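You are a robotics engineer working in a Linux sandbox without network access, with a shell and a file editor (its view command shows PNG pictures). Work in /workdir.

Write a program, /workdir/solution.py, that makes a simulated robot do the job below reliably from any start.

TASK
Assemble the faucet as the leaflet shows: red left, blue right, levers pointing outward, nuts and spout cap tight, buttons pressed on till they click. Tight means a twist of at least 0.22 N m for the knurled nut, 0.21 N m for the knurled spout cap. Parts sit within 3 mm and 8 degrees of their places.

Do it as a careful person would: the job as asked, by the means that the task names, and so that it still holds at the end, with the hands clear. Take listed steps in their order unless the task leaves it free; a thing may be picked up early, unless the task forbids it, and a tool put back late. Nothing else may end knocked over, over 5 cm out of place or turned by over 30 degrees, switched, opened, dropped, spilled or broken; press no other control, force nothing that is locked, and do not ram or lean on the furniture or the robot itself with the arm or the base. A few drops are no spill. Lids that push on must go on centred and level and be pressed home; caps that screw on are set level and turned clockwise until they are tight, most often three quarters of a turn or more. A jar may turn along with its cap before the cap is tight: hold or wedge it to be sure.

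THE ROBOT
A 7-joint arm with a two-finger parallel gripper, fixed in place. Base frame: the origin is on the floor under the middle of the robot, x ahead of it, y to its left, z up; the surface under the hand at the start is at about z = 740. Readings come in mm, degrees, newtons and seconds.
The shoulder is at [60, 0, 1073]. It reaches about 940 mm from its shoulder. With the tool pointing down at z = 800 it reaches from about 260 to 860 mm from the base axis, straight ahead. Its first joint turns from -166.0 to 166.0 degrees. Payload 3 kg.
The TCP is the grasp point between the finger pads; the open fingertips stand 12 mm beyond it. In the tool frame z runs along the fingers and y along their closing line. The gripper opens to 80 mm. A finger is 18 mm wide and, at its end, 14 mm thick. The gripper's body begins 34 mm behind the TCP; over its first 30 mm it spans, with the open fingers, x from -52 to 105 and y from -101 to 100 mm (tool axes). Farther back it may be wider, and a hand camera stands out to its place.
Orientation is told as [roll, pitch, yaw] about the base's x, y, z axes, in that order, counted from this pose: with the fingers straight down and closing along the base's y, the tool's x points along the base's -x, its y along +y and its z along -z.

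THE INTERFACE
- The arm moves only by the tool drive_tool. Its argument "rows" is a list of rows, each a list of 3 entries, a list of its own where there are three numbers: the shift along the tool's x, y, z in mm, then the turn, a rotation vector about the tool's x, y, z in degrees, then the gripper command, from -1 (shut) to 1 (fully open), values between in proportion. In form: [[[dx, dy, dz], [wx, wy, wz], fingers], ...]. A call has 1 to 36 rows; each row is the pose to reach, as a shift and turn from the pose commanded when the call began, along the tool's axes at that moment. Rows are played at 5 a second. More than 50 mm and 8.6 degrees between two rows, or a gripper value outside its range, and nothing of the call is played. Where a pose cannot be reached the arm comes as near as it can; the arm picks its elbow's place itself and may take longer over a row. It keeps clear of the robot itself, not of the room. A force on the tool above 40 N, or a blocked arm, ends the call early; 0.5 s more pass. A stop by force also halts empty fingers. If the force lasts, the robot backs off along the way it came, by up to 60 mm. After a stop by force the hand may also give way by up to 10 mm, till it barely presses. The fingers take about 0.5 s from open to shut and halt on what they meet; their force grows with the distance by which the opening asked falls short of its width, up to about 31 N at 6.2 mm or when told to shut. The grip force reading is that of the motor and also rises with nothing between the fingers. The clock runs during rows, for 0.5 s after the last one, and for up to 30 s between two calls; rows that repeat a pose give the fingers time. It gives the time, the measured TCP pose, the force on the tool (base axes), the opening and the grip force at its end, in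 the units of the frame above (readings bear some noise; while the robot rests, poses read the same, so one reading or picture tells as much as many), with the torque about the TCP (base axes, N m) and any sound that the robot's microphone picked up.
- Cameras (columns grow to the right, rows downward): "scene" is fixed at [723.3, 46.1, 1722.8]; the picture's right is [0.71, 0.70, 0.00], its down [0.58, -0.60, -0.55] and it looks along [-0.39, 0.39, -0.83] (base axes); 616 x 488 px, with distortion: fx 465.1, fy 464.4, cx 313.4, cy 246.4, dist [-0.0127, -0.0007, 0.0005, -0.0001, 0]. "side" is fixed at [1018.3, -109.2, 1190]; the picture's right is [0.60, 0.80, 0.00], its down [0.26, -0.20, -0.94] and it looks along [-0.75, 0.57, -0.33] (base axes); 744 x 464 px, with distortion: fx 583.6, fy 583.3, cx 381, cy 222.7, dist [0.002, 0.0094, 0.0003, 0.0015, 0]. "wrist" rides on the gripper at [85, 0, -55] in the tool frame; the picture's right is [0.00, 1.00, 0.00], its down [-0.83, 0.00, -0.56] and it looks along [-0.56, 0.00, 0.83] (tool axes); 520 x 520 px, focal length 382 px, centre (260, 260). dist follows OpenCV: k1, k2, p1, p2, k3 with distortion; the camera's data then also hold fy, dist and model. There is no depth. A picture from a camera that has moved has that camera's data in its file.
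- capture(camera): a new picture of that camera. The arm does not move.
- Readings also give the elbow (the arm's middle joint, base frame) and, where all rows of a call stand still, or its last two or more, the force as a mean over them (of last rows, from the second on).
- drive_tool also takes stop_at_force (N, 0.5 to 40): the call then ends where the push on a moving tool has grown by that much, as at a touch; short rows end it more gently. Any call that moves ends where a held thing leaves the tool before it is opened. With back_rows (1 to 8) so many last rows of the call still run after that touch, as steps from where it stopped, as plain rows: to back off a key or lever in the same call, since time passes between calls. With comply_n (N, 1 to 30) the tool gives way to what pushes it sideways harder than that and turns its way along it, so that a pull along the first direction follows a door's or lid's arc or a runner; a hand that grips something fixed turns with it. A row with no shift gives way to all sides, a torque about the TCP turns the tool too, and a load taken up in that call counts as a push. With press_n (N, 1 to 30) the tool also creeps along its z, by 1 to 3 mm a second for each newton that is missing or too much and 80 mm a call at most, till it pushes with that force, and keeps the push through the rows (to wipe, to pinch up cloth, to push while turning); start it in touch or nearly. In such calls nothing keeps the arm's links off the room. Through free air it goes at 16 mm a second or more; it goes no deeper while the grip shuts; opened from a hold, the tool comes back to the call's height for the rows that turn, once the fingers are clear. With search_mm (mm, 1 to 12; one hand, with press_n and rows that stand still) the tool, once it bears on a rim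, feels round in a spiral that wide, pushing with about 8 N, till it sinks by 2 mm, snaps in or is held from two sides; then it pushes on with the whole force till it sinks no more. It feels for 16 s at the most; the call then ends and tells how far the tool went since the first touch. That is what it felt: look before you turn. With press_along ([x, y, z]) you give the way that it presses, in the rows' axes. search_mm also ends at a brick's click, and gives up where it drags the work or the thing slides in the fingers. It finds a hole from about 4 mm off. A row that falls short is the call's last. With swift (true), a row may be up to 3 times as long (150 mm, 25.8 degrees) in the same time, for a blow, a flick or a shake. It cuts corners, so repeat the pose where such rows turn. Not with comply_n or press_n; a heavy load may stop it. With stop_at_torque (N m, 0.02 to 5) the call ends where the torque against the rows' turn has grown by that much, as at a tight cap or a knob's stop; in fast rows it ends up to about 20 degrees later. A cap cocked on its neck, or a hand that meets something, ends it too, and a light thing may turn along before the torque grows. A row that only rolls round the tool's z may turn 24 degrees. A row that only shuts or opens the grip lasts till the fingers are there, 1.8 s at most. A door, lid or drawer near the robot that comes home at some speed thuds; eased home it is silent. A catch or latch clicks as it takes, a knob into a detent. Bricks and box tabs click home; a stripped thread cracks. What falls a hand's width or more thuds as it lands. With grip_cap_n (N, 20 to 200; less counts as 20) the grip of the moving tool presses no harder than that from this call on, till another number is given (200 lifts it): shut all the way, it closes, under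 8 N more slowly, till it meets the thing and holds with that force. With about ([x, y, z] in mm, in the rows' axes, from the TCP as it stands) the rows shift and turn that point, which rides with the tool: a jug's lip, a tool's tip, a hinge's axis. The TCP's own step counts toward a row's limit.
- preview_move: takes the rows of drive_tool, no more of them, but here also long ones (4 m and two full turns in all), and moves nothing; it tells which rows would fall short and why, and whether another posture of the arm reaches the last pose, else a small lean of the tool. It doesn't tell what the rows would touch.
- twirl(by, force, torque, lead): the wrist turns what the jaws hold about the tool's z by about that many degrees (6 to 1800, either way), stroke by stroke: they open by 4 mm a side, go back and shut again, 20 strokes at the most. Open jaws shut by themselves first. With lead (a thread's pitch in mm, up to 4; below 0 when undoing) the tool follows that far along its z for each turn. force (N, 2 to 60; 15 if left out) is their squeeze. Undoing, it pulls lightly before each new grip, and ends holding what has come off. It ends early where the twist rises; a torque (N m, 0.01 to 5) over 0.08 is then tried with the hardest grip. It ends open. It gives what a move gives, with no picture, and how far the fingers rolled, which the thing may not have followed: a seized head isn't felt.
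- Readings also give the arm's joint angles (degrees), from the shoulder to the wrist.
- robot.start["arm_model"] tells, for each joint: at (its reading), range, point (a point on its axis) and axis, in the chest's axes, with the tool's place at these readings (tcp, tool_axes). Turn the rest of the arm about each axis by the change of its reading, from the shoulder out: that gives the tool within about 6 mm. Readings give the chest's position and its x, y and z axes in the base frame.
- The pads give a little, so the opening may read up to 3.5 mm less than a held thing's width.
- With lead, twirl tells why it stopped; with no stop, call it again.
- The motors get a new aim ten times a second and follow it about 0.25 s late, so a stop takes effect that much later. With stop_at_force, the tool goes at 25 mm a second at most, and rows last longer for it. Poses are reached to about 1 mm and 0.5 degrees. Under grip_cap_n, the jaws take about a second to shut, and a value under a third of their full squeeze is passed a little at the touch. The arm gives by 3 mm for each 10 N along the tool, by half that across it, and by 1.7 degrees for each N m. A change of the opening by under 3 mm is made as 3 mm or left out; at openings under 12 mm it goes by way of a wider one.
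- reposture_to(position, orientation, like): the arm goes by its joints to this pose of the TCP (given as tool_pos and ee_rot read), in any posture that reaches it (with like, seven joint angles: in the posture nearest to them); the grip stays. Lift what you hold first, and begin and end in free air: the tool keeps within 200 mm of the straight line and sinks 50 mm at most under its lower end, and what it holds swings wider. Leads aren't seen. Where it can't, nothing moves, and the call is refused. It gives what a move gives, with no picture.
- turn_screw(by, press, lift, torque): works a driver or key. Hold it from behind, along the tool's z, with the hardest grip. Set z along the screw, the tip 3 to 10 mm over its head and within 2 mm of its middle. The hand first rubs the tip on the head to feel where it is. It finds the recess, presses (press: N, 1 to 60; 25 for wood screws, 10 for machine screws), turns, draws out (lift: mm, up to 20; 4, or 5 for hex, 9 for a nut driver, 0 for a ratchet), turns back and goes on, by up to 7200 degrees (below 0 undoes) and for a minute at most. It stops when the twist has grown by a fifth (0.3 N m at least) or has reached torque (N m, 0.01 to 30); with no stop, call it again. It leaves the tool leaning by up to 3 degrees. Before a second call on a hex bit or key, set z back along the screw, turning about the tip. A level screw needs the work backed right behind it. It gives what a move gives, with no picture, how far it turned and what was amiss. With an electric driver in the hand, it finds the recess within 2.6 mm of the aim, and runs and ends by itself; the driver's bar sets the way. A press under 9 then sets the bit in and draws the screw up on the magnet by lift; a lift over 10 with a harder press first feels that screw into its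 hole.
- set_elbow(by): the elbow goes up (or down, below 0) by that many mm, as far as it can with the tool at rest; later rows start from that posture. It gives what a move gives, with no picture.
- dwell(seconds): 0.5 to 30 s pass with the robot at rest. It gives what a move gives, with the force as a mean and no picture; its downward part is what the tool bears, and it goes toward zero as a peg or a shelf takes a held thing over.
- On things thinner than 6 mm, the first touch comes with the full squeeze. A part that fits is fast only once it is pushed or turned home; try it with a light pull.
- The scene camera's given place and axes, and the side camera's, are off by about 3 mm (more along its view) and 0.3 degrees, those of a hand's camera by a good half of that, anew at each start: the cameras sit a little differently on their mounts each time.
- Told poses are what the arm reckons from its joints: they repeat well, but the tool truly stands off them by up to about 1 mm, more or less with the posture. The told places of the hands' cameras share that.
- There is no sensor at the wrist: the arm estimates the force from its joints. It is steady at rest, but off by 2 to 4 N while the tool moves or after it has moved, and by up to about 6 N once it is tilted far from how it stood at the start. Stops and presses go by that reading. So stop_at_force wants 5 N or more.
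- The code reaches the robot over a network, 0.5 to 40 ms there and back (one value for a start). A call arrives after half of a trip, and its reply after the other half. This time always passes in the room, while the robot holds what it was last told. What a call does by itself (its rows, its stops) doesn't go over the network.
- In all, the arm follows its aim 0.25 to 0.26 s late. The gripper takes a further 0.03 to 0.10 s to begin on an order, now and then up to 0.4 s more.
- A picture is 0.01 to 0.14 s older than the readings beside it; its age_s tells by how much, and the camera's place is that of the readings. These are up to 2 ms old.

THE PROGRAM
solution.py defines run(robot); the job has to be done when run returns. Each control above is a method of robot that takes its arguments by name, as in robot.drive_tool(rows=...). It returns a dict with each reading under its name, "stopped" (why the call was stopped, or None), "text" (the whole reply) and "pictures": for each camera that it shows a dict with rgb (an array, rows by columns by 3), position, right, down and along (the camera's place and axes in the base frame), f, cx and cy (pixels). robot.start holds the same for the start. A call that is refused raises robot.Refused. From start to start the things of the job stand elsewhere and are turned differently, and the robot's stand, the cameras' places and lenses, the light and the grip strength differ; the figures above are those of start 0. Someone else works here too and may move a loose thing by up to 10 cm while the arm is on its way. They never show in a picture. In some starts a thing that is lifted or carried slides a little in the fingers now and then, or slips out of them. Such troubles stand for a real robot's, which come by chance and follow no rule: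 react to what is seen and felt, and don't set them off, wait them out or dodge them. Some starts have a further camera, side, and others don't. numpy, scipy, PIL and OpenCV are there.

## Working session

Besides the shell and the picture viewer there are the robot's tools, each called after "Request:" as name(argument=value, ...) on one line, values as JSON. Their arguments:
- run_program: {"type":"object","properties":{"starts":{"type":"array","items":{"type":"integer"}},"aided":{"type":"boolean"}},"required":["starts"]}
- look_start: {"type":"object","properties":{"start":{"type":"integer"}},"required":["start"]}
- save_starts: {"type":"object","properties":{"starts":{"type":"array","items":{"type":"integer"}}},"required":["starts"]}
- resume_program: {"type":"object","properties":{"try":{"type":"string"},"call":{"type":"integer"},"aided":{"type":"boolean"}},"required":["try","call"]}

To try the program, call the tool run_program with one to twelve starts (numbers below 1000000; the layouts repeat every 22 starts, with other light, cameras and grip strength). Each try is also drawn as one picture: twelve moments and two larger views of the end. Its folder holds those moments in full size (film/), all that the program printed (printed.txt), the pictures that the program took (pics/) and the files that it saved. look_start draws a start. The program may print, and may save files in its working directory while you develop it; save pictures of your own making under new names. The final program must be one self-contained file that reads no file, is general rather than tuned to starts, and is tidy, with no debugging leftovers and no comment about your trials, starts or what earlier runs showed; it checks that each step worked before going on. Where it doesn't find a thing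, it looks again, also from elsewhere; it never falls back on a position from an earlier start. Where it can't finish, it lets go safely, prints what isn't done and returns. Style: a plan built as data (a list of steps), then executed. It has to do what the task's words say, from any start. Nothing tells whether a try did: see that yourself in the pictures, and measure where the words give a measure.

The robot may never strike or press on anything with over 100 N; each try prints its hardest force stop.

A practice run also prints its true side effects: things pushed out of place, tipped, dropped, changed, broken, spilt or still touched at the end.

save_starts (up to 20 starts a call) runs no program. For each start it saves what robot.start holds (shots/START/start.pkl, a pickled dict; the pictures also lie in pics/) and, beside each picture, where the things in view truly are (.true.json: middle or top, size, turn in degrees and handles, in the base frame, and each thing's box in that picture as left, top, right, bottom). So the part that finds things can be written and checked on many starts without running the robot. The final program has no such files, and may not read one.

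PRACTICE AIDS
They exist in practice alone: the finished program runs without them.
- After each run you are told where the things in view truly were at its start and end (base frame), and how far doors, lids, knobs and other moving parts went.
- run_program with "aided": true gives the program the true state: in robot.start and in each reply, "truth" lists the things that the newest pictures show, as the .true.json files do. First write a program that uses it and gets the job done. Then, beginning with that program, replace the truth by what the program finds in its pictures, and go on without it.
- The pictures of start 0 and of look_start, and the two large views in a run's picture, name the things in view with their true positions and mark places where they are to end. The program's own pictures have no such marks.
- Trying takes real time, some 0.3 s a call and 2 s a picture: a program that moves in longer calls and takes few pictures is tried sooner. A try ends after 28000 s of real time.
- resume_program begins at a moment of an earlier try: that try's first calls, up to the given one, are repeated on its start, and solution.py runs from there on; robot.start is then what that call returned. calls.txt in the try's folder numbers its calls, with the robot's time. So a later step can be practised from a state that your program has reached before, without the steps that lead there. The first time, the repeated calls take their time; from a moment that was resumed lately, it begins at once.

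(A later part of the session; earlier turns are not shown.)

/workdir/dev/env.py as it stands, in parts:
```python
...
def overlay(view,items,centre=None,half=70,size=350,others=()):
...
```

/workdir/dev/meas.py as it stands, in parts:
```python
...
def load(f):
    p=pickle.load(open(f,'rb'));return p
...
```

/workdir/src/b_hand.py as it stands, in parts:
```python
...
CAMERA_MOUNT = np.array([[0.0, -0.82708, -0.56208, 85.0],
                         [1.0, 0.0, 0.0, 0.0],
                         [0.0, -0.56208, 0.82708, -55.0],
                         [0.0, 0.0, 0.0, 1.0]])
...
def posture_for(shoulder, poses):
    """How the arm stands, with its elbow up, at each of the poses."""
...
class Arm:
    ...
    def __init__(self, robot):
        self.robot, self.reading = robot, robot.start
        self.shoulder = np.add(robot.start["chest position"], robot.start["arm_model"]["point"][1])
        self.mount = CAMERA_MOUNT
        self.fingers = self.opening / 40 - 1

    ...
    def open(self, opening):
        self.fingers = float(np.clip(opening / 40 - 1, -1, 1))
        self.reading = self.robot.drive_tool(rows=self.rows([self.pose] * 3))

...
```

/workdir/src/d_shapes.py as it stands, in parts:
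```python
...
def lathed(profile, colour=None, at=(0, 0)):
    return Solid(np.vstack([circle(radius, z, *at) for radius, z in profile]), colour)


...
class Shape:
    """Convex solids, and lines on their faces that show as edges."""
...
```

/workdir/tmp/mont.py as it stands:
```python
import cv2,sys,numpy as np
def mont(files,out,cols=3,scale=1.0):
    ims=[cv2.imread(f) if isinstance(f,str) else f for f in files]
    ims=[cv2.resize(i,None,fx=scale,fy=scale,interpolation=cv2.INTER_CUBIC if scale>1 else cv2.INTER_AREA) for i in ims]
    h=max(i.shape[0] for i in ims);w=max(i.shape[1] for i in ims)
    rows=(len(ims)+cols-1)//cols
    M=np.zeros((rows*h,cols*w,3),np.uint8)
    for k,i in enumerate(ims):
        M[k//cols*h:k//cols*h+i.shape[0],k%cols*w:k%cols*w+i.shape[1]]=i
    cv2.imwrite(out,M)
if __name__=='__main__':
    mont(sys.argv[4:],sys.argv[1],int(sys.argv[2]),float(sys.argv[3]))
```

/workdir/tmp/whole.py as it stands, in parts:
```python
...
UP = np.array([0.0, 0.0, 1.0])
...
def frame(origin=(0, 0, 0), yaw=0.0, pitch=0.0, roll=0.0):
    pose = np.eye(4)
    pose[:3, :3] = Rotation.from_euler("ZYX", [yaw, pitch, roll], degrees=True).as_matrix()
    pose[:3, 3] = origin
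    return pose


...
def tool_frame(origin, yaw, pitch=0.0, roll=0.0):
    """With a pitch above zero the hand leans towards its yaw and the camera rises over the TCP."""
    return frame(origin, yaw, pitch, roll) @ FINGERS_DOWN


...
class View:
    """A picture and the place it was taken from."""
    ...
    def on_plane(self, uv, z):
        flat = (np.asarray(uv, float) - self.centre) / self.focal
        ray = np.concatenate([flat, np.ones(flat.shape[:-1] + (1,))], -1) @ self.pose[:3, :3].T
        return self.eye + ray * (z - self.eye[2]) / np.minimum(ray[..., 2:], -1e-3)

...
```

Request:
run_program(starts=[1,5], aided=true)

```text
start 1: the program ran to its end; ended at 94 s after 65 calls; force stops 0; side effects: none; picture: runs/011_start1/film.png
truly, at the start (base frame, mm): base ring middle [5.0, 739.0, 744.0], turned 137.0 degrees; base ring middle [-38.0, 634.0, 744.0], turned 53.0 degrees; base ring middle [235.0, 666.0, 744.0], turned 59.0 degrees; red cartridge middle [563.0, 411.0, 780.0], turned -170.0 degrees; bell cover middle [352.0, 649.0, 763.0], turned 100.0 degrees; lever handle middle [118.0, 736.0, 749.0], turned -54.0 degrees; blue cartridge middle [378.0, 302.0, 780.0], turned 79.0 degrees; bell cover middle [444.0, 524.0, 763.0], turned -124.0 degrees; lever handle middle [257.0, 815.0, 749.0], turned 149.0 degrees; spout middle [753.0, 174.0, 765.0], turned 146.0 degrees; lift rod middle [598.0, 315.0, 790.0], turned -46.0 degrees; knurled nut middle [248.0, 395.0, 750.0], turned -128.0 degrees; red button middle [436.0, 204.0, 746.0], turned -109.0 degrees; knurled nut middle [168.0, 561.0, 750.0], turned 159.0 degrees; blue button middle [543.0, 91.0, 746.0], turned -123.0 degrees; knurled spout cap middle [676.0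, 64.0, 750.0], turned 93.0 degrees
truly, at the end (base frame, mm): base ring middle [5.0, 739.0, 744.0], turned 137.0 degrees; base ring middle [-38.0, 634.0, 744.0], turned 53.0 degrees; base ring middle [235.0, 666.0, 744.0], turned 59.0 degrees; red cartridge middle [563.0, 411.0, 780.0], turned -170.0 degrees; bell cover middle [352.0, 649.0, 763.0], turned 100.0 degrees; lever handle middle [118.0, 736.0, 749.0], turned -54.0 degrees; blue cartridge middle [378.0, 302.0, 780.0], turned 79.0 degrees; lever handle middle [257.0, 815.0, 749.0], turned 149.0 degrees; spout middle [753.0, 174.0, 765.0], turned 146.0 degrees; lift rod middle [598.0, 315.0, 790.0], turned -46.0 degrees; knurled nut middle [248.0, 395.0, 750.0], turned -128.0 degrees; red button middle [436.0, 204.0, 746.0], turned -109.0 degrees; knurled nut middle [168.0, 561.0, 750.0], turned 159.0 degrees; blue button middle [543.0, 91.0, 746.0], turned -123.0 degrees; knurled spout cap middle [676.0, 64.0, 750.0], turned 93.0 degrees
[28] [378.06 449.15 812.51] -44.96374483969319 (array([ 1.71, -0.52,  0.61]), array([ 0.01,  0.11, -0.01]))
real 50 cpu 8 calls 65 pics 21

start 5: the program ran to its end; ended at 92 s after 65 calls; force stops 0; side effects: none; picture: runs/011_start5/film.png
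truly, at the start (base frame, mm): base ring middle [188.0, 479.0, 744.0], turned -112.0 degrees; base ring middle [251.0, 331.0, 744.0], turned 90.0 degrees; base ring middle [-79.0, 586.0, 744.0], turned -142.0 degrees; red cartridge middle [428.0, 527.0, 780.0], turned 165.0 degrees; bell cover middle [350.0, 828.0, 763.0], turned 8.0 degrees; lever handle middle [128.0, 567.0, 749.0], turned 42.0 degrees; blue cartridge middle [343.0, 293.0, 780.0], turned -47.0 degrees; bell cover middle [16.0, 624.0, 763.0], turned 21.0 degrees; lever handle middle [149.0, 730.0, 749.0], turned -125.0 degrees; spout middle [622.0, 156.0, 777.0], turned -53.0 degrees; lift rod middle [554.0, 228.0, 790.0], turned -53.0 degrees; knurled nut middle [280.0, 614.0, 750.0], turned -15.0 degrees; red button middle [357.0, 228.0, 746.0], turned -30.0 degrees; knurled nut middle [190.0, 628.0, 750.0], turned -127.0 degrees; blue button middle [433.0, 132.0, 746.0], turned 6.0 degrees; knurled spout cap middle [523.0, 58.0, 750.0], turned -174.0 degrees
truly, at the end (base frame, mm): base ring middle [188.0, 479.0, 744.0], turned -112.0 degrees; base ring middle [251.0, 331.0, 744.0], turned 90.0 degrees; base ring middle [-79.0, 586.0, 744.0], turned -142.0 degrees; red cartridge middle [428.0, 527.0, 780.0], turned 165.0 degrees; bell cover middle [350.0, 828.0, 763.0], turned 8.0 degrees; lever handle middle [128.0, 567.0, 749.0], turned 42.0 degrees; blue cartridge middle [343.0, 293.0, 780.0], turned -47.0 degrees; bell cover middle [16.0, 624.0, 763.0], turned 21.0 degrees; lever handle middle [149.0, 730.0, 749.0], turned -125.0 degrees; spout middle [622.0, 156.0, 777.0], turned -53.0 degrees; lift rod middle [554.0, 228.0, 790.0], turned -53.0 degrees; knurled nut middle [280.0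, 614.0, 750.0], turned -15.0 degrees; red button middle [357.0, 228.0, 746.0], turned -30.0 degrees; knurled nut middle [190.0, 628.0, 750.0], turned -127.0 degrees; blue button middle [433.0, 132.0, 746.0], turned 6.0 degrees; knurled spout cap middle [523.0, 58.0, 750.0], turned -174.0 degrees
[28] [414.13 413.47 811.93] -45.087671934206845 (array([-0.06,  1.36,  1.63]), array([-0.02,  0.27,  0.01]))
real 49 cpu 7 calls 65 pics 21
```

```bash
cd /workdir && cat >> dev/env.py <<'E'
class Run:
    def __init__(s,name):
        s.dir=sorted(glob.glob(f'/workdir/runs/{name}'))[-1]
        s.L=pickle.load(open(s.dir+'/log.pkl','rb'));s.calls=s.L['calls'];s.cache={}
        s.state=s.L.get('state');s.mount=s.state['mount'] if s.state else CAMERA_MOUNT
        s.start=int(s.dir.split('start')[-1])
    def view(s,k,mount=None):
        i,tool,op=s.L['views'][k];p=dict(s.calls[i][2]['pic']);p['rgb']=cv2.imdecode(p['rgb'],1)
        v=View(p,tool,s.mount if mount is None else mount,op);v.index=i;v.truth=s.calls[i][2].get('truth');return v
    def at(s,call):
        ks=[k for k,v in enumerate(s.L['views']) if v[0]<call];return s.view(ks[-1])
    def thing(s,kind): return [t[1] for t in s.state['things'] if t[0]==kind][0]
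def bgr(v): return v.rgb[...,::-1].copy()
def rpose(e): r,p,y=e['ee_rot'];return tool_frame(e['tool_pos'],y,p,r)
E
cat > tmp/t.py <<'E'
exec(open('/workdir/dev/env.py').read())
r=Run('011_start5')
print(r.L['preview'])
for n,kw,e in r.calls:
    if n=='dwell':
        P=posture_for(np.array([60,0,1073.]),rpose(e)[None]);j=e['joint angles']
        print([round(float(x[0])) for x in (P.stretch,P.roll,P.bend,P.twist)],np.round(j).astype(int).tolist(),round(e['elbow'][2]))
print({n:round(np.mean([e['real'] for m,k,e in r.calls if m==n]),2) for n in('dwell','capture','drive_tool')})
mont([bgr(r.view(k)) for k in range(21)],'tmp/a.png',7,0.48)
E
python3 tmp/t.py
```

```text
{'stopped': None, 'text': 'would fall short: row 2 (row 2: the arm is stretched; short by 1313.0 mm and 0.0 degrees; no clear posture reaches the last pose from here)', 'would fall short': 'row 2 (row 2: the arm is stretched; short by 1313.0 mm and 0.0 degrees; no clear posture reaches the last pose from here)', 'truth': [{'name': 'base ring', 'centre': [188.0, 479.0, 744.0], 'size': [54.0, 54.0, 9.0], 'yaw': -112.0, 'tilt': 0, 'foot_top_z': [740.0, 749.0]}, {'name': 'base ring', 'centre': [251.0, 331.0, 744.0], 'size': [54.0, 54.0, 9.0], 'yaw': 90.0, 'tilt': 0, 'foot_top_z': [740.0, 749.0]}, {'name': 'base ring', 'centre': [-79.0, 586.0, 744.0], 'size': [54.0, 54.0, 9.0], 'yaw': -142.0, 'tilt': 0, 'foot_top_z': [740.0, 749.0]}, {'name': 'red cartridge', 'centre': [428.0, 527.0, 780.0], 'size': [20.0, 30.0, 80.0], 'yaw': 165.0, 'tilt': 0, 'foot_top_z': [740.0, 820.0]}, {'name': 'bell cover', 'centre': [350.0, 828.0, 763.0], 'size': [49.0, 49.0, 47.0], 'yaw': 8.0, 'tilt': 0, 'foot_top_z': [740.0, 787.0]}, {'name': 'lever handle', 'centre': [128.0, 567.0, 749.0], 'size': [72.0, 27.0, 18.0], 'yaw': 42.0, 'tilt':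 0, 'foot_top_z': [740.0, 758.0]}, {'name': 'blue cartridge', 'centre': [343.0, 293.0, 780.0], 'size': [20.0, 30.0, 80.0], 'yaw': -47.0, 'tilt': 0, 'foot_top_z': [740.0, 820.0]}, {'name': 'bell cover', 'centre': [16.0, 624.0, 763.0], 'size': [49.0, 49.0, 47.0], 'yaw': 21.0, 'tilt': 0, 'foot_top_z': [740.0, 787.0]}, {'name': 'lever handle', 'centre': [149.0, 730.0, 749.0], 'size': [72.0, 27.0, 18.0], 'yaw': -125.0, 'tilt': 0, 'foot_top_z': [740.0, 758.0]}, {'name': 'spout', 'centre': [622.0, 156.0, 777.0], 'size': [41.0, 159.0, 64.0], 'yaw': -53.0, 'tilt': 2, 'foot_top_z': [742.0, 812.0]}, {'name': 'lift rod', 'centre': [554.0, 228.0, 790.0], 'size': [14.0, 14.0, 88.0], 'yaw': -53.0, 'tilt': 2, 'foot_top_z': [746.0, 834.0]}, {'name': 'knurled nut', 'centre': [280.0, 614.0, 750.0], 'size': [41.0, 41.0, 20.0], 'yaw': -15.0, 'tilt': 0, 'foot_top_z': [740.0, 760.0]}, {'name': 'red button', 'centre': [357.0, 228.0, 746.0], 'size': [19.0, 19.0, 12.0], 'yaw': -30.0, 'tilt': 0, 'foot_top_z': [740.0, 752.0]}, {'name': 'knurled nut', 'centre': [190.0, 628.0, 750.0], 'size': [41.0, 41.0, 20.0], 'yaw': -127.0, 'tilt': 0, 'foot_top_z': [740.0, 760.0]}, {'name': 'blue button', 'centre': [433.0, 132.0, 746.0], 'size': [19.0, 19.0, 12.0], 'yaw': 6.0, 'tilt': 0, 'foot_top_z': [740.0, 752.0]}, {'name': 'knurled spout cap', 'centre': [523.0, 58.0, 750.0], 'size': [30.0, 30.0, 20.0], 'yaw': -174.0, 'tilt': 0, 'foot_top_z': [740.0, 760.0]}]}
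[634, 21, 103, 39] [33, 21, 8, 84, 19, 102, 41] 1340
[461, 0, 40, 77] [50, 12, 12, 128, -4, 40, 79] 1365
[433, 44, 52, 74] [34, -4, 4, 134, 44, 52, 74] 1394
[435, 0, 39, 24] [34, 8, 5, 133, -1, 39, 25] 1374
[588, 14, 80, 23] [44, 30, 12, 98, 9, 79, 27] 1308
[455, 0, 40, -46] [37, 12, 22, 129, -7, 41, -41] 1366
[521, 26, 66, -41] [38, 20, 12, 114, -30, 67, -38] 1343
[463, 0, 40, -157] [13, 14, 25, 127, -9, 41, -151] 1363
[404, 27, 32, -122] [19, -9, 32, 140, -19, 30, -128] 1396
[493, 44, 44, -91] [41, 14, 67, 119, -57, 52, -83] 1372
[384, 46, 45, -84] [42, -24, 50, 146, -21, 36, -102] 1383
[372, 38, 64, -63] [31, -30, 48, 148, -15, 54, -82] 1373
[330, 41, 59, -71] [20, -34, 35, 155, -20, 50, -87] 1372
[356, 44, 51, -78] [2, -24, 26, 150, -33, 45, -86] 1392
[452, 44, 49, -82] [-10, -3, 19, 130, -43, 48, -82] 1392
[653, 37, 60, -96] [5, 38, 25, 75, -53, 66, -90] 1276
[576, 41, 51, -91] [8, 23, 31, 100, -53, 58, -85] 1337
[543, 42, 49, -90] [15, 17, 38, 108, -53, 56, -84] 1355
[590, 39, 63, -80] [32, 28, 43, 95, -56, 73, -72] 1325
[602, 40, 52, -95] [41, 33, 47, 91, -64, 65, -85] 1306
[650, 32, 43, -120] [54, 47, 49, 75, -69, 59, -107] 1249
{'dwell': np.float64(0.47), 'capture': np.float64(0.49), 'drive_tool': np.float64(1.0)}
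```

View /workdir/tmp/a.png

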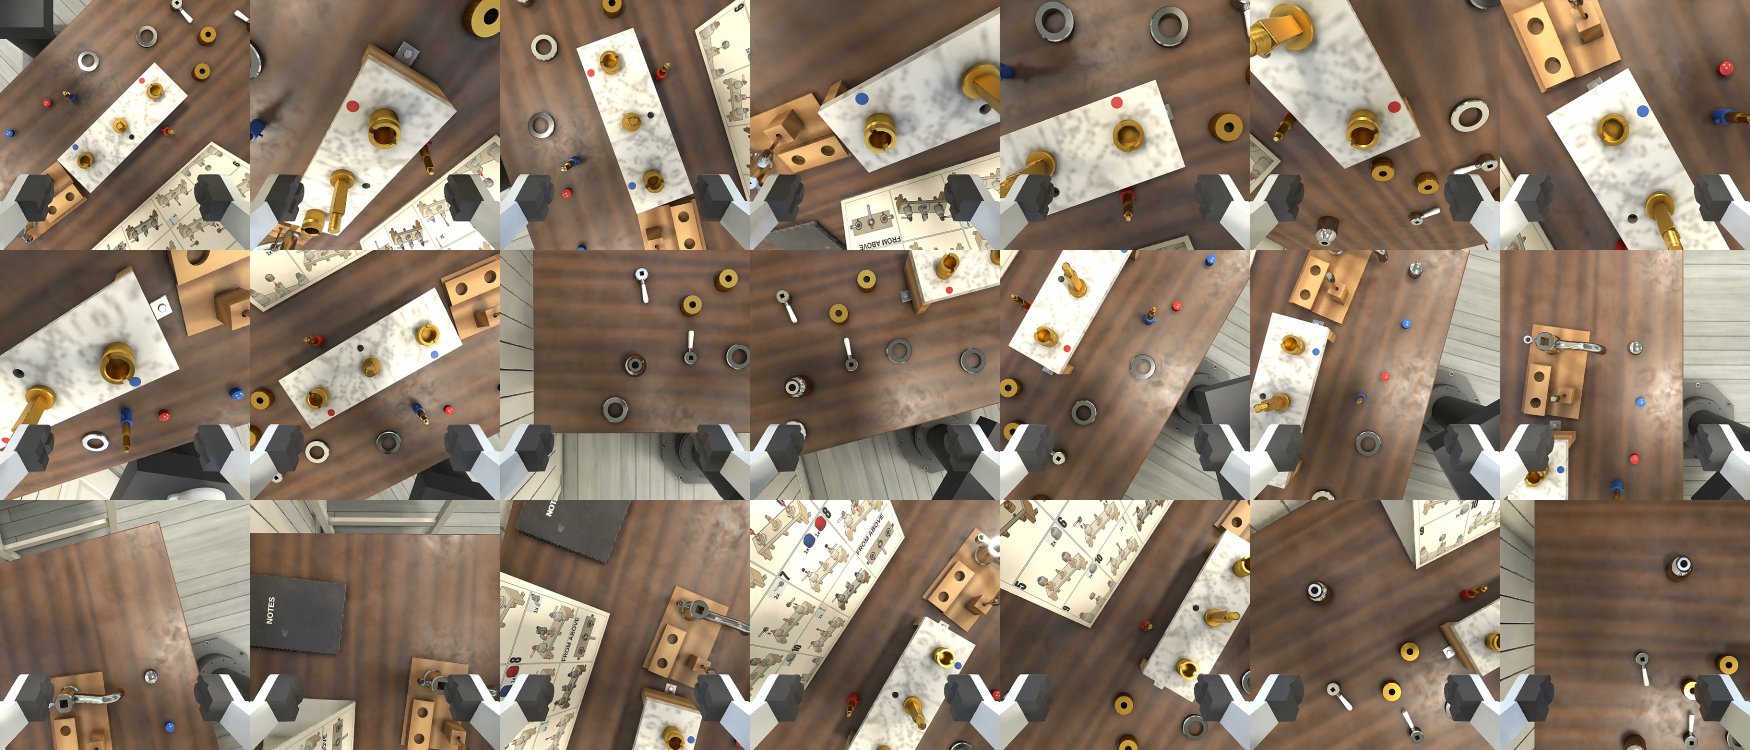

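Request:
run_program(starts=[47,56,61,50,54,57,60,46], aided=true)

```text
start 47: the program ran to its end; ended at 89 s after 65 calls; force stops 0; side effects: none; picture: runs/012_start47/film.png
truly, at the start (base frame, mm): base ring middle [224.0, 422.0, 744.0], turned -85.0 degrees; base ring middle [269.0, 500.0, 744.0], turned 133.0 degrees; base ring middle [45.0, 508.0, 744.0], turned -26.0 degrees; red cartridge middle [364.0, 418.0, 780.0], turned -139.0 degrees; bell cover middle [153.0, 765.0, 763.0], turned 158.0 degrees; lever handle middle [75.0, 643.0, 749.0], turned -6.0 degrees; blue cartridge middle [656.0, 292.0, 786.0], turned 109.0 degrees; bell cover middle [355.0, 764.0, 763.0], turned -143.0 degrees; lever handle middle [490.0, 630.0, 749.0], turned 59.0 degrees; spout middle [808.0, 169.0, 765.0], turned 85.0 degrees; lift rod middle [631.0, 328.0, 790.0], turned -42.0 degrees; knurled nut middle [138.0, 524.0, 750.0], turned 35.0 degrees; red button middle [523.0, 307.0, 746.0], turned -91.0 degrees; knurled nut middle [185.0, 614.0, 750.0], turned 145.0 degrees; blue button middle [425.0, 292.0, 746.0], turned 153.0 degrees; knurled spout cap middle [591.0, 195.0, 750.0], turned 50.0 degrees
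truly, at the end (base frame, mm): base ring middle [224.0, 422.0, 744.0], turned -85.0 degrees; base ring middle [269.0, 500.0, 744.0], turned 133.0 degrees; base ring middle [45.0, 508.0, 744.0], turned -26.0 degrees; red cartridge middle [364.0, 418.0, 780.0], turned -139.0 degrees; bell cover middle [153.0, 765.0, 763.0], turned 158.0 degrees; lever handle middle [75.0, 643.0, 749.0], turned -6.0 degrees; blue cartridge middle [656.0, 292.0, 786.0], turned 109.0 degrees; bell cover middle [355.0, 764.0, 763.0], turned -143.0 degrees; lever handle middle [490.0, 630.0, 749.0], turned 59.0 degrees; spout middle [808.0, 169.0, 765.0], turned 85.0 degrees; lift rod middle [631.0, 328.0, 790.0], turned -42.0 degrees; knurled nut middle [138.0, 524.0, 750.0], turned 35.0 degrees; red button middle [523.0, 307.0, 746.0], turned -91.0 degrees; knurled nut middle [185.0, 614.0, 750.0], turned 145.0 degrees; blue button middle [425.0, 292.0, 746.0], turned 153.0 degrees; knurled spout cap middle [591.0, 195.0, 750.0], turned 50.0 degrees
[28] [413.85 484.2  812.34] -45.046081178013935 (array([-1.44,  1.47, -1.62]), array([-0.18,  0.14,  0.06]))
real 47 cpu 4 calls 65 pics 21

start 56: the program ran to its end; ended at 2 s after 1 calls; force stops 0; side effects: none; picture: runs/012_start56/film.png
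truly, at the start (base frame, mm): base ring middle [289.0, 405.0, 744.0], turned 161.0 degrees; base ring middle [67.0, 567.0, 744.0], turned -71.0 degrees; base ring middle [399.0, 781.0, 744.0], turned -119.0 degrees; red cartridge middle [642.0, 473.0, 780.0], turned 3.0 degrees; bell cover middle [255.0, 779.0, 763.0], turned 146.0 degrees; lever handle middle [380.0, 354.0, 749.0], turned 26.0 degrees; blue cartridge middle [550.0, 163.0, 750.0], turned 126.0 degrees; bell cover middle [196.0, 472.0, 763.0], turned -75.0 degrees; lever handle middle [325.0, 501.0, 749.0], turned 147.0 degrees; spout middle [720.0, 158.0, 777.0], turned -44.0 degrees; lift rod middle [642.0, 219.0, 790.0], turned -44.0 degrees; knurled nut middle [232.0, 569.0, 750.0], turned 102.0 degrees; red button middle [474.0, 209.0, 746.0], turned -133.0 degrees; knurled nut middle [188.0, 726.0, 750.0], turned -54.0 degrees; blue button middle [505.0, 237.0, 746.0], turned -155.0 degrees; knurled spout cap middle [556.0, 84.0, 750.0], turned -91.0 degrees
truly, at the end (base frame, mm): base ring middle [289.0, 405.0, 744.0], turned 161.0 degrees; base ring middle [67.0, 567.0, 744.0], turned -71.0 degrees; base ring middle [399.0, 781.0, 744.0], turned -119.0 degrees; red cartridge middle [642.0, 473.0, 780.0], turned 3.0 degrees; bell cover middle [255.0, 779.0, 763.0], turned 146.0 degrees; lever handle middle [380.0, 354.0, 749.0], turned 26.0 degrees; blue cartridge middle [550.0, 163.0, 750.0], turned 126.0 degrees; bell cover middle [196.0, 472.0, 763.0], turned -75.0 degrees; lever handle middle [325.0, 501.0, 749.0], turned 147.0 degrees; spout middle [720.0, 158.0, 777.0], turned -44.0 degrees; lift rod middle [642.0, 219.0, 790.0], turned -44.0 degrees; knurled nut middle [232.0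, 569.0, 750.0], turned 102.0 degrees; red button middle [474.0, 209.0, 746.0], turned -133.0 degrees; knurled nut middle [188.0, 726.0, 750.0], turned -54.0 degrees; blue button middle [505.0, 237.0, 746.0], turned -155.0 degrees; knurled spout cap middle [556.0, 84.0, 750.0], turned -91.0 degrees
Traceback (most recent call last):
  File "solution.py", line 912, in run
    try: body(_Proxy(robot))
         ~~~~^^^^^^^^^^^^^^^
  File "solution.py", line 922, in body
    j.find_deck(); j.find_leaflet(); LOG["rough"] = _state(j); n0 = len(LOG["views"])
    ~~~~~~~~~~~^^
  File "solution.py", line 834, in find_deck
    if mark > 0.4 and self.confirm_deck(guess):
                      ~~~~~~~~~~~~~~~~~^^^^^^^
  File "solution.py", line 842, in confirm_deck
    views = self.look(guess[:3, 3], 400)
  File "solution.py", line 813, in look
    self.travel(pose)
    ~~~~~~~~~~~^^^^^^
  File "solution.py", line 784, in travel
    stop = arm.follow([route[0], *route, route[-1], goal], step=35 if self.held else 45)
  File "solution.py", line 243, in follow
    self.reading = self.robot.drive_tool(rows=self.rows(path[first:first + 22]), **options)
                   ~~~~~~~~~~~~~~~~~~~~~^^^^^^^^^^^^^^^^^^^^^^^^^^^^^^^^^^^^^^^^^^^^^^^^^^^
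  File "solution.py", line 892, in g
    r = f(**kw); e = _slim(r); e["real"] = _time.time() - t
Refused: 1.0025 is not a number from -1 to 1

real 4 cpu 3 calls 0 pics 0

start 61: the program ran to its end; ended at 3 s after 1 calls; force stops 0; side effects: none; picture: runs/012_start61/film.png
truly, at the start (base frame, mm): base ring middle [365.0, 45.0, 744.0], turned 79.0 degrees; base ring middle [570.0, 80.0, 744.0], turned 138.0 degrees; base ring middle [366.0, 152.0, 744.0], turned -118.0 degrees; red cartridge middle [699.0, -223.0, 780.0], turned -153.0 degrees; bell cover middle [460.0, 165.0, 763.0], turned 85.0 degrees; lever handle middle [519.0, -109.0, 749.0], turned -99.0 degrees; blue cartridge middle [766.0, -419.0, 780.0], turned 76.0 degrees; bell cover middle [725.0, 42.0, 763.0], turned 15.0 degrees; lever handle middle [736.0, 172.0, 749.0], turned -20.0 degrees; spout middle [581.0, -535.0, 777.0], turned -88.0 degrees; lift rod middle [566.0, -437.0, 790.0], turned -88.0 degrees; knurled nut middle [356.0, -27.0, 750.0], turned -92.0 degrees; red button middle [346.0, -341.0, 746.0], turned 31.0 degrees; knurled nut middle [594.0, 236.0, 750.0], turned 6.0 degrees; blue button middle [439.0, -401.0, 746.0], turned 78.0 degrees; knurled spout cap middle [428.0, -583.0, 750.0], turned 63.0 degrees
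truly, at the end (base frame, mm): base ring middle [365.0, 45.0, 744.0], turned 79.0 degrees; base ring middle [570.0, 80.0, 744.0], turned 138.0 degrees; base ring middle [366.0, 152.0, 744.0], turned -118.0 degrees; red cartridge middle [699.0, -223.0, 780.0], turned -153.0 degrees; bell cover middle [460.0, 165.0, 763.0], turned 85.0 degrees; lever handle middle [519.0, -109.0, 749.0], turned -99.0 degrees; blue cartridge middle [766.0, -419.0, 780.0], turned 76.0 degrees; bell cover middle [725.0, 42.0, 763.0], turned 15.0 degrees; lever handle middle [736.0, 172.0, 749.0], turned -20.0 degrees; spout middle [581.0, -535.0, 777.0], turned -88.0 degrees; lift rod middle [566.0, -437.0, 790.0], turned -88.0 degrees; knurled nut middle [356.0, -27.0, 750.0], turned -92.0 degrees; red button middle [346.0, -341.0, 746.0], turned 31.0 degrees; knurled nut middle [594.0, 236.0, 750.0], turned 6.0 degrees; blue button middle [439.0, -401.0, 746.0], turned 78.0 degrees; knurled spout cap middle [428.0, -583.0, 750.0], turned 63.0 degrees
Traceback (most recent call last):
  File "solution.py", line 912, in run
    try: body(_Proxy(robot))
         ~~~~^^^^^^^^^^^^^^^
  File "solution.py", line 922, in body
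    j.find_deck(); j.find_leaflet(); LOG["rough"] = _state(j); n0 = len(LOG["views"])
    ~~~~~~~~~~~^^
  File "solution.py", line 834, in find_deck
    if mark > 0.4 and self.confirm_deck(guess):
                      ~~~~~~~~~~~~~~~~~^^^^^^^
  File "solution.py", line 842, in confirm_deck
    views = self.look(guess[:3, 3], 400)
  File "solution.py", line 813, in look
    self.travel(pose)
    ~~~~~~~~~~~^^^^^^
  File "solution.py", line 784, in travel
    stop = arm.follow([route[0], *route, route[-1], goal], step=35 if self.held else 45)
  File "solution.py", line 243, in follow
    self.reading = self.robot.drive_tool(rows=self.rows(path[first:first + 22]), **options)
                   ~~~~~~~~~~~~~~~~~~~~~^^^^^^^^^^^^^^^^^^^^^^^^^^^^^^^^^^^^^^^^^^^^^^^^^^^
  File "solution.py", line 892, in g
    r = f(**kw); e = _slim(r); e["real"] = _time.time() - t
Refused: 1.0025 is not a number from -1 to 1

real 4 cpu 3 calls 0 pics 0

start 50: the program ran to its end; ended at 85 s after 57 calls; force stops 0; side effects: none; picture: runs/012_start50/film.png
truly, at the start (base frame, mm): base ring middle [390.0, -3.0, 744.0], turned -75.0 degrees; base ring middle [434.0, 443.0, 744.0], turned -17.0 degrees; base ring middle [423.0, 358.0, 744.0], turned 75.0 degrees; red cartridge middle [678.0, -16.0, 780.0], turned -55.0 degrees; bell cover middle [437.0, 200.0, 763.0], turned -118.0 degrees; lever handle middle [530.0, 242.0, 749.0], turned 152.0 degrees; blue cartridge middle [425.0, -216.0, 780.0], turned 167.0 degrees; bell cover middle [521.0, 338.0, 763.0], turned -104.0 degrees; lever handle middle [582.0, 459.0, 749.0], turned -65.0 degrees; spout middle [567.0, -479.0, 765.0], turned -67.0 degrees; lift rod middle [614.0, -261.0, 790.0], turned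 -91.0 degrees; knurled nut middle [416.0, 97.0, 750.0], turned -23.0 degrees; red button middle [461.0, -85.0, 746.0], turned 135.0 degrees; knurled nut middle [626.0, 220.0, 750.0], turned -76.0 degrees; blue button middle [495.0, -222.0, 746.0], turned -93.0 degrees; knurled spout cap middle [514.0, -337.0, 750.0], turned 123.0 degrees
truly, at the end (base frame, mm): base ring middle [390.0, -3.0, 744.0], turned -75.0 degrees; base ring middle [434.0, 443.0, 744.0], turned -17.0 degrees; base ring middle [423.0, 358.0, 744.0], turned 75.0 degrees; red cartridge middle [678.0, -16.0, 780.0], turned -55.0 degrees; bell cover middle [437.0, 200.0, 763.0], turned -118.0 degrees; lever handle middle [530.0, 242.0, 749.0], turned 152.0 degrees; blue cartridge middle [425.0, -216.0, 780.0], turned 167.0 degrees; bell cover middle [521.0, 338.0, 763.0], turned -104.0 degrees; lever handle middle [582.0, 459.0, 749.0], turned -65.0 degrees; spout middle [567.0, -479.0, 765.0], turned -67.0 degrees; lift rod middle [614.0, -261.0, 790.0], turned -91.0 degrees; knurled nut middle [416.0, 97.0, 750.0], turned -23.0 degrees; red button middle [461.0, -85.0, 746.0], turned 135.0 degrees; knurled nut middle [626.0, 220.0, 750.0], turned -76.0 degrees; blue button middle [495.0, -222.0, 746.0], turned -93.0 degrees; knurled spout cap middle [514.0, -337.0, 750.0], turned 123.0 degrees
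[28] [585.17  -0.28 812.58] -90.05167560821452 (array([-0.21, -0.05,  4.35]), array([-0.2 , -0.02,  0.05]))
real 44 cpu 5 calls 57 pics 18

start 54: the program ran to its end; ended at 2 s after 1 calls; force stops 0; side effects: none; picture: runs/012_start54/film.png
truly, at the start (base frame, mm): base ring middle [379.0, -221.0, 744.0], turned 146.0 degrees; base ring middle [515.0, -380.0, 744.0], turned 39.0 degrees; base ring middle [623.0, 147.0, 744.0], turned -62.0 degrees; red cartridge middle [337.0, -535.0, 780.0], turned 93.0 degrees; bell cover middle [314.0, -294.0, 763.0], turned 160.0 degrees; lever handle middle [231.0, -231.0, 749.0], turned 132.0 degrees; blue cartridge middle [197.0, -352.0, 780.0], turned 93.0 degrees; bell cover middle [524.0, -211.0, 763.0], turned 114.0 degrees; lever handle middle [616.0, -171.0, 749.0], turned 112.0 degrees; spout middle [78.0, -741.0, 765.0], turned 178.0 degrees; lift rod middle [174.0, -558.0, 790.0], turned -135.0 degrees; knurled nut middle [407.0, -97.0, 750.0], turned 88.0 degrees; red button middle [140.0, -439.0, 746.0], turned 115.0 degrees; knurled nut middle [532.0, 29.0, 750.0], turned -93.0 degrees; blue button middle [69.0, -365.0, 746.0], turned 68.0 degrees; knurled spout cap middle [46.0, -605.0, 750.0], turned 54.0 degrees
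truly, at the end (base frame, mm): base ring middle [379.0, -221.0, 744.0], turned 146.0 degrees; base ring middle [515.0, -380.0, 744.0], turned 39.0 degrees; base ring middle [623.0, 147.0, 744.0], turned -62.0 degrees; red cartridge middle [337.0, -535.0, 780.0], turned 93.0 degrees; bell cover middle [314.0, -294.0, 763.0], turned 160.0 degrees; lever handle middle [231.0, -231.0, 749.0], turned 132.0 degrees; blue cartridge middle [197.0, -352.0, 780.0], turned 93.0 degrees; bell cover middle [524.0, -211.0, 763.0], turned 114.0 degrees; lever handle middle [616.0, -171.0, 749.0], turned 112.0 degrees; spout middle [78.0, -741.0, 765.0], turned 178.0 degrees; lift rod middle [174.0, -558.0, 790.0], turned -135.0 degrees; knurled nut middle [407.0, -97.0, 750.0], turned 88.0 degrees; red button middle [140.0, -439.0, 746.0], turned 115.0 degrees; knurled nut middle [532.0, 29.0, 750.0], turned -93.0 degrees; blue button middle [69.0, -365.0, 746.0], turned 68.0 degrees; knurled spout cap middle [46.0, -605.0, 750.0], turned 54.0 degrees
Traceback (most recent call last):
  File "solution.py", line 912, in run
    try: body(_Proxy(robot))
         ~~~~^^^^^^^^^^^^^^^
  File "solution.py", line 922, in body
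    j.find_deck(); j.find_leaflet(); LOG["rough"] = _state(j); n0 = len(LOG["views"])
    ~~~~~~~~~~~^^
  File "solution.py", line 834, in find_deck
    if mark > 0.4 and self.confirm_deck(guess):
                      ~~~~~~~~~~~~~~~~~^^^^^^^
  File "solution.py", line 842, in confirm_deck
    views = self.look(guess[:3, 3], 400)
  File "solution.py", line 813, in look
    self.travel(pose)
    ~~~~~~~~~~~^^^^^^
  File "solution.py", line 784, in travel
    stop = arm.follow([route[0], *route, route[-1], goal], step=35 if self.held else 45)
  File "solution.py", line 243, in follow
    self.reading = self.robot.drive_tool(rows=self.rows(path[first:first + 22]), **options)
                   ~~~~~~~~~~~~~~~~~~~~~^^^^^^^^^^^^^^^^^^^^^^^^^^^^^^^^^^^^^^^^^^^^^^^^^^^
  File "solution.py", line 892, in g
    r = f(**kw); e = _slim(r); e["real"] = _time.time() - t
Refused: 1.0025 is not a number from -1 to 1

real 3 cpu 2 calls 0 pics 0

start 57: the program ran to its end; ended at 50 s after 31 calls; force stops 0; side effects: none; picture: runs/012_start57/film.png
truly, at the start (base frame, mm): base ring middle [24.0, 736.0, 744.0], turned 1.0 degrees; base ring middle [59.0, 489.0, 744.0], turned 139.0 degrees; base ring middle [-356.0, 519.0, 744.0], turned 102.0 degrees; red cartridge middle [271.0, 748.0, 780.0], turned -135.0 degrees; bell cover middle [-114.0, 465.0, 763.0], turned -118.0 degrees; lever handle middle [60.0, 379.0, 749.0], turned -63.0 degrees; blue cartridge middle [482.0, 350.0, 780.0], turned -28.0 degrees; bell cover middle [-173.0, 718.0, 763.0], turned -3.0 degrees; lever handle middle [-132.0, 637.0, 749.0], turned -148.0 degrees; spout middle [584.0, 547.0, 765.0], turned -136.0 degrees; lift rod middle [344.0, 563.0, 790.0], turned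 -12.0 degrees; knurled nut middle [-196.0, 425.0, 750.0], turned 45.0 degrees; red button middle [275.0, 403.0, 746.0], turned 101.0 degrees; knurled nut middle [-345.0, 599.0, 750.0], turned -121.0 degrees; blue button middle [434.0, 431.0, 746.0], turned -71.0 degrees; knurled spout cap middle [347.0, 448.0, 750.0], turned 134.0 degrees
truly, at the end (base frame, mm): base ring middle [24.0, 736.0, 744.0], turned 1.0 degrees; base ring middle [59.0, 489.0, 744.0], turned 139.0 degrees; base ring middle [-356.0, 519.0, 744.0], turned 102.0 degrees; red cartridge middle [271.0, 748.0, 780.0], turned -135.0 degrees; bell cover middle [-114.0, 465.0, 763.0], turned -118.0 degrees; lever handle middle [60.0, 379.0, 749.0], turned -63.0 degrees; blue cartridge middle [482.0, 350.0, 780.0], turned -28.0 degrees; bell cover middle [-173.0, 718.0, 763.0], turned -3.0 degrees; lever handle middle [-132.0, 637.0, 749.0], turned -148.0 degrees; spout middle [584.0, 547.0, 765.0], turned -136.0 degrees; lift rod middle [344.0, 563.0, 790.0], turned -12.0 degrees; knurled nut middle [-196.0, 425.0, 750.0], turned 45.0 degrees; red button middle [275.0, 403.0, 746.0], turned 101.0 degrees; knurled nut middle [-345.0, 599.0, 750.0], turned -121.0 degrees; blue button middle [434.0, 431.0, 746.0], turned -71.0 degrees; knurled spout cap middle [347.0, 448.0, 750.0], turned 134.0 degrees
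[28] [ 99.35 584.8  811.95] 0.07903035492384139 (array([ 0.78, -0.74,  1.31]), array([0.01, 0.08, 0.03]))
Traceback (most recent call last):
  File "solution.py", line 912, in run
    try: body(_Proxy(robot))
         ~~~~^^^^^^^^^^^^^^^
  File "solution.py", line 925, in body
    j.survey(); LOG["state"] = _state(j); LOG["survey"] = len(LOG["views"])
    ~~~~~~~~^^
  File "solution.py", line 878, in survey
    self.overview += self.look(carry(self.deck.pose, [x, y, -DECK_HEIGHT]), 400)
                     ~~~~~~~~~^^^^^^^^^^^^^^^^^^^^^^^^^^^^^^^^^^^^^^^^^^^^^^^^^^
  File "solution.py", line 813, in look
    self.travel(pose)
    ~~~~~~~~~~~^^^^^^
  File "solution.py", line 789, in travel
    raise Trouble(f"the arm was stopped on its way: {stop}")
<run_path>.Trouble: the arm was stopped on its way: it fell short of its aim

real 30 cpu 4 calls 30 pics 9

start 60: the program ran to its end; ended at 94 s after 66 calls; force stops 0; side effects: none; picture: runs/012_start60/film.png
truly, at the start (base frame, mm): base ring middle [474.0, 230.0, 744.0], turned 51.0 degrees; base ring middle [458.0, 394.0, 744.0], turned 13.0 degrees; base ring middle [385.0, 265.0, 744.0], turned -120.0 degrees; red cartridge middle [594.0, 212.0, 780.0], turned -23.0 degrees; bell cover middle [225.0, 640.0, 763.0], turned -128.0 degrees; lever handle middle [647.0, 460.0, 749.0], turned -2.0 degrees; blue cartridge middle [517.0, 297.0, 780.0], turned 55.0 degrees; bell cover middle [355.0, 781.0, 763.0], turned 42.0 degrees; lever handle middle [431.0, 676.0, 749.0], turned -61.0 degrees; spout middle [795.0, 81.0, 767.0], turned 171.0 degrees; lift rod middle [796.0, 221.0, 790.0], turned -64.0 degrees; knurled nut middle [305.0, 581.0, 750.0], turned -85.0 degrees; red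 button middle [540.0, 126.0, 746.0], turned 116.0 degrees; knurled nut middle [293.0, 733.0, 750.0], turned -172.0 degrees; blue button middle [655.0, 250.0, 746.0], turned 141.0 degrees; knurled spout cap middle [647.0, 96.0, 750.0], turned 144.0 degrees
truly, at the end (base frame, mm): base ring middle [474.0, 230.0, 744.0], turned 51.0 degrees; base ring middle [458.0, 394.0, 744.0], turned 13.0 degrees; base ring middle [385.0, 265.0, 744.0], turned -120.0 degrees; red cartridge middle [594.0, 212.0, 780.0], turned -23.0 degrees; bell cover middle [225.0, 640.0, 763.0], turned -128.0 degrees; lever handle middle [647.0, 460.0, 749.0], turned -2.0 degrees; blue cartridge middle [517.0, 297.0, 780.0], turned 55.0 degrees; bell cover middle [355.0, 781.0, 763.0], turned 42.0 degrees; lever handle middle [431.0, 676.0, 749.0], turned -61.0 degrees; spout middle [795.0, 81.0, 767.0], turned 171.0 degrees; lift rod middle [796.0, 221.0, 790.0], turned -64.0 degrees; knurled nut middle [305.0, 581.0, 750.0], turned -85.0 degrees; red button middle [540.0, 126.0, 746.0], turned 116.0 degrees; knurled nut middle [293.0, 733.0, 750.0], turned -172.0 degrees; blue button middle [655.0, 250.0, 746.0], turned 141.0 degrees; knurled spout cap middle [647.0, 96.0, 750.0], turned 144.0 degrees
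[28] [555.87 414.36 812.32] -44.99943699120281 (array([ 0.03, -0.34, -0.88]), array([ 0.2 , -0.06,  0.04]))
real 49 cpu 4 calls 66 pics 21

start 46: the program ran to its end; ended at 97 s after 67 calls; force stops 0; side effects: none; picture: runs/012_start46/film.png
truly, at the start (base frame, mm): base ring middle [471.0, 231.0, 744.0], turned 165.0 degrees; base ring middle [253.0, 687.0, 744.0], turned -154.0 degrees; base ring middle [150.0, 650.0, 744.0], turned -100.0 degrees; red cartridge middle [616.0, 436.0, 780.0], turned 48.0 degrees; bell cover middle [329.0, 376.0, 763.0], turned -153.0 degrees; lever handle middle [64.0, 577.0, 749.0], turned -135.0 degrees; blue cartridge middle [637.0, 72.0, 780.0], turned -138.0 degrees; bell cover middle [239.0, 391.0, 763.0], turned -138.0 degrees; lever handle middle [25.0, 720.0, 749.0], turned -141.0 degrees; spout middle [773.0, 90.0, 765.0], turned -129.0 degrees; lift rod middle [718.0, 254.0, 790.0], turned -54.0 degrees; knurled nut middle [307.0, 573.0, 750.0], turned 108.0 degrees; red button middle [489.0, 161.0, 746.0], turned -50.0 degrees; knurled nut middle [165.0, 479.0, 750.0], turned -80.0 degrees; blue button middle [601.0, 136.0, 746.0], turned -64.0 degrees; knurled spout cap middle [582.0, 34.0, 750.0], turned -41.0 degrees
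truly, at the end (base frame, mm): base ring middle [471.0, 231.0, 744.0], turned 165.0 degrees; base ring middle [253.0, 687.0, 744.0], turned -154.0 degrees; base ring middle [150.0, 650.0, 744.0], turned -100.0 degrees; red cartridge middle [616.0, 436.0, 780.0], turned 48.0 degrees; bell cover middle [329.0, 376.0, 763.0], turned -153.0 degrees; lever handle middle [64.0, 577.0, 749.0], turned -135.0 degrees; blue cartridge middle [637.0, 72.0, 780.0], turned -138.0 degrees; bell cover middle [239.0, 391.0, 763.0], turned -138.0 degrees; lever handle middle [25.0, 720.0, 749.0], turned -141.0 degrees; spout middle [773.0, 90.0, 765.0], turned -129.0 degrees; lift rod middle [718.0, 254.0, 790.0], turned -54.0 degrees; knurled nut middle [307.0, 573.0, 750.0], turned 108.0 degrees; red button middle [489.0, 161.0, 746.0], turned -50.0 degrees; knurled nut middle [165.0, 479.0, 750.0], turned -80.0 degrees; blue button middle [601.0, 136.0, 746.0], turned -64.0 degrees; knurled spout cap middle [582.0, 34.0, 750.0], turned -41.0 degrees
[30] [484.48 413.6  812.29] -44.97164953296116 (array([ 0.16,  0.76, -2.02]), array([-0.07, -0.04,  0.08]))
real 50 cpu 5 calls 67 pics 21
```

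```bash
cd /workdir && sed -i 's/self.fingers = self.opening \/ 40 - 1/self.fingers = min(self.opening \/ 40 - 1, 1.0)/' src/b_hand.py && cat > tmp/t.py <<'E'
exec(open('/workdir/dev/env.py').read())
r=Run('012_start57')
for n,kw,e in r.calls[-5:]:
    if n!='capture':
        P=posture_for(np.array([60,0,1073.]),rpose(e)[None]);j=e['joint angles']
        print(n,len(kw.get('rows',[])),e['tool_pos'],e['ee_rot'],[round(float(x[0])) for x in (P.stretch,P.roll,P.bend,P.twist)],np.round(j).astype(int).tolist(),round(e['elbow'][2]),{k:v for k,v in e.items() if 'short' in k or 'note' in k})
print(r.calls[-1][2]['text'][:900]); print(r.calls[-2][2]['text'][:600])
print(open(r.dir+'/calls.txt').read()[-200:])
E
python3 tmp/t.py
```

```text
drive_tool 10 [99.6, 571.5, 1035.6] [0.1, 23.9, -129.6] [447, 27, 34, -122] [55, -1, 32, 131, -26, 34, -122] 1390 {}
dwell 0 [99.6, 571.5, 1035.5] [0.1, 23.9, -129.6] [447, 27, 34, -122] [55, -1, 32, 131, -26, 34, -122] 1390 {}
drive_tool 21 [-184.3, 460.4, 1042.9] [0.1, 30.6, -104.8] [399, 41, 34, -103] [162, -12, -39, 139, -50, 39, -97] 1395 {}
drive_tool 1 [-184.0, 460.5, 1047.9] [0.1, 30.5, -104.8] [400, 40, 35, -104] [161, -13, -39, 139, -50, 40, -97] 1395 {}
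clock: 49.5
tool_pos: [-184.0, 460.5, 1047.9]
ee_rot: [0.1, 30.5, -104.8]
force: [1.2, -1.6, 1.3]
torque: [-0.01, 0.01, 0.08]
opening: 80.0
grip_force: 0.1
joint angles: [161.4, -12.7, -38.9, 138.7, -50.1, 40.0, -97.2]
elbow: [82.9, 47.0, 1395.0]
joints allow a turn about the tool's z of: [10.0, -110.0]
chest position: [0.1, -0.1, 1073.2]
chest axes: [[1.0, 0.0, 0.0], [0.0, 1.0, 0.0], [0.0, 0.0, 1.0]]
clock: 48.7
tool_pos: [-184.3, 460.4, 1042.9]
ee_rot: [0.1, 30.6, -104.8]
force: [1.6, -1.7, 1.5]
torque: [0.12, 0.03, 0.19]
opening: 80.0
grip_force: 0.0
joint angles: [161.5, -12.1, -39.2, 139.0, -50.5, 39.2, -96.6]
elbow: [79.9, 47.9, 1394.9]
out of reach, approached as far as the arm can: row 13 (row 13: the arm would meet the robot's body; short by 9.0 mm and 1.0 degrees)
joints allow a turn about the tool's z of: [0.0, -110.0]
chest position: [0.1, -0.1, 1073.2]
chest axes: [[1.0, 0.0001, 0.0], [-0.0001, 1.0, 0.0], [0.0, 0.0, 1.0]]
 s drive_tool
21 33.8 s dwell
22 33.9 s capture
23 38.2 s drive_tool
24 39.2 s dwell
25 39.3 s capture
26 41.8 s drive_tool
27 42.9 s dwell
28 42.9 s capture
29 48.7 s drive_tool
30 49.5 s drive_tool
```

```bash
cd /workdir && ls runs/012_start57/film | tail -4; cat > tmp/t.py <<'E'
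exec(open('/workdir/dev/env.py').read())
r=Run('012_start57')
for n,kw,e in r.calls:
    if n=='dwell':
        P=posture_for(np.array([60,0,1073.]),rpose(e)[None]);j=e['joint angles']
        print(np.round(e['tool_pos']),np.round(j).astype(int).tolist(),e['elbow'])
fs=sorted(glob.glob(r.dir+'/film/*'))
mont(fs[-2:]+['shots/13/pics/000_scene.png'],'tmp/a.png',3,0.8)
E
python3 tmp/t.py
```

```text
08_38s.png
09_38s.png
10_49s.png
11_50s.png
[ 142.  576. 1119.] [72, 5, -1, 109, 36, 72, 74] [93.1, 102.9, 1380.9]
[-16. 568. 919.] [92, 16, 6, 122, -2, 42, 79] [46.0, 164.9, 1355.1]
[ 137.  560. 1031.] [71, 6, 2, 121, 41, 59, 70] [93.0, 107.9, 1380.0]
[192. 561. 919.] [76, 16, 1, 121, 0, 43, 27] [100.1, 163.0, 1352.9]
[ 14. 598. 924.] [80, 34, 12, 91, 8, 81, 28] [83.9, 242.9, 1289.9]
[ 10. 563. 918.] [74, 16, 21, 123, -9, 42, -39] [74.8, 161.7, 1356.1]
[179. 593. 925.] [78, 29, 9, 99, -29, 73, -40] [95.9, 223.0, 1309.0]
[212. 585. 919.] [49, 23, 28, 115, -15, 46, -144] [155.9, 168.0, 1336.0]
[ 100.  572. 1036.] [55, -1, 32, 131, -26, 34, -122] [61.1, 80.0, 1390.1]
```

View /workdir/tmp/a.png

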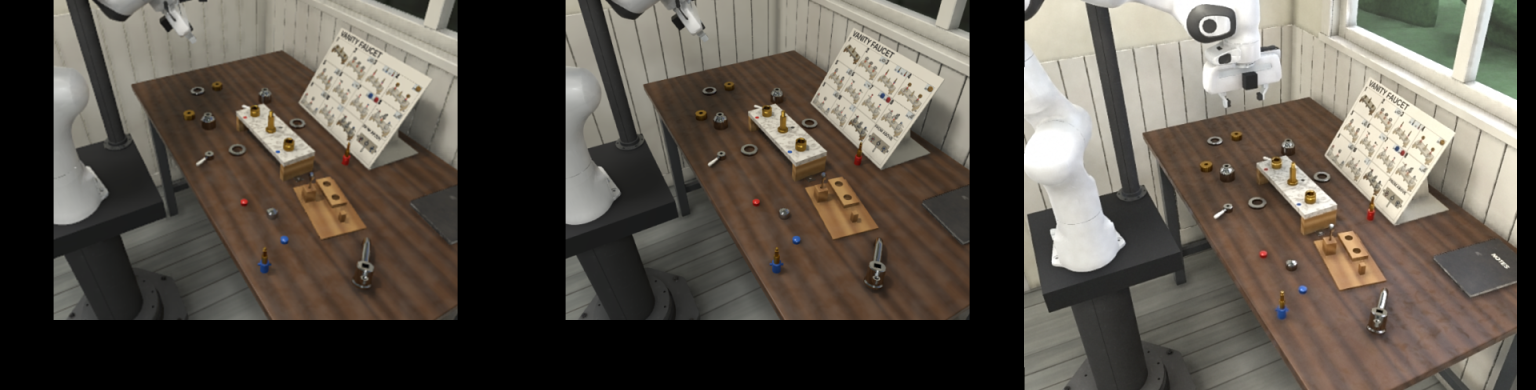

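```bash
cd /workdir && cat > tmp/t.py <<'E'
exec(open('/workdir/dev/env.py').read())
ims=[]
for s in (0,1,9,13,17,35,10,7):
    st=pickle.load(open(f'shots/{s}/start.pkl','rb'));v=View(st['pictures']['scene'])
    if s==13: P=v.on_plane([135,244],740);print(P)
for s in (0,1,9,13,17,35,10,7):
    st=pickle.load(open(f'shots/{s}/start.pkl','rb'));v=View(st['pictures']['scene'])
    ims.append(overlay(v,[(Shape([lathed([(25,0),(25,600)])]),frame(P))],P+200*UP,half=200,size=220))
mont(ims,'tmp/a.png',8,1)
E
python3 tmp/t.py
```

```text
[-161.42  172.96  740.  ]
```

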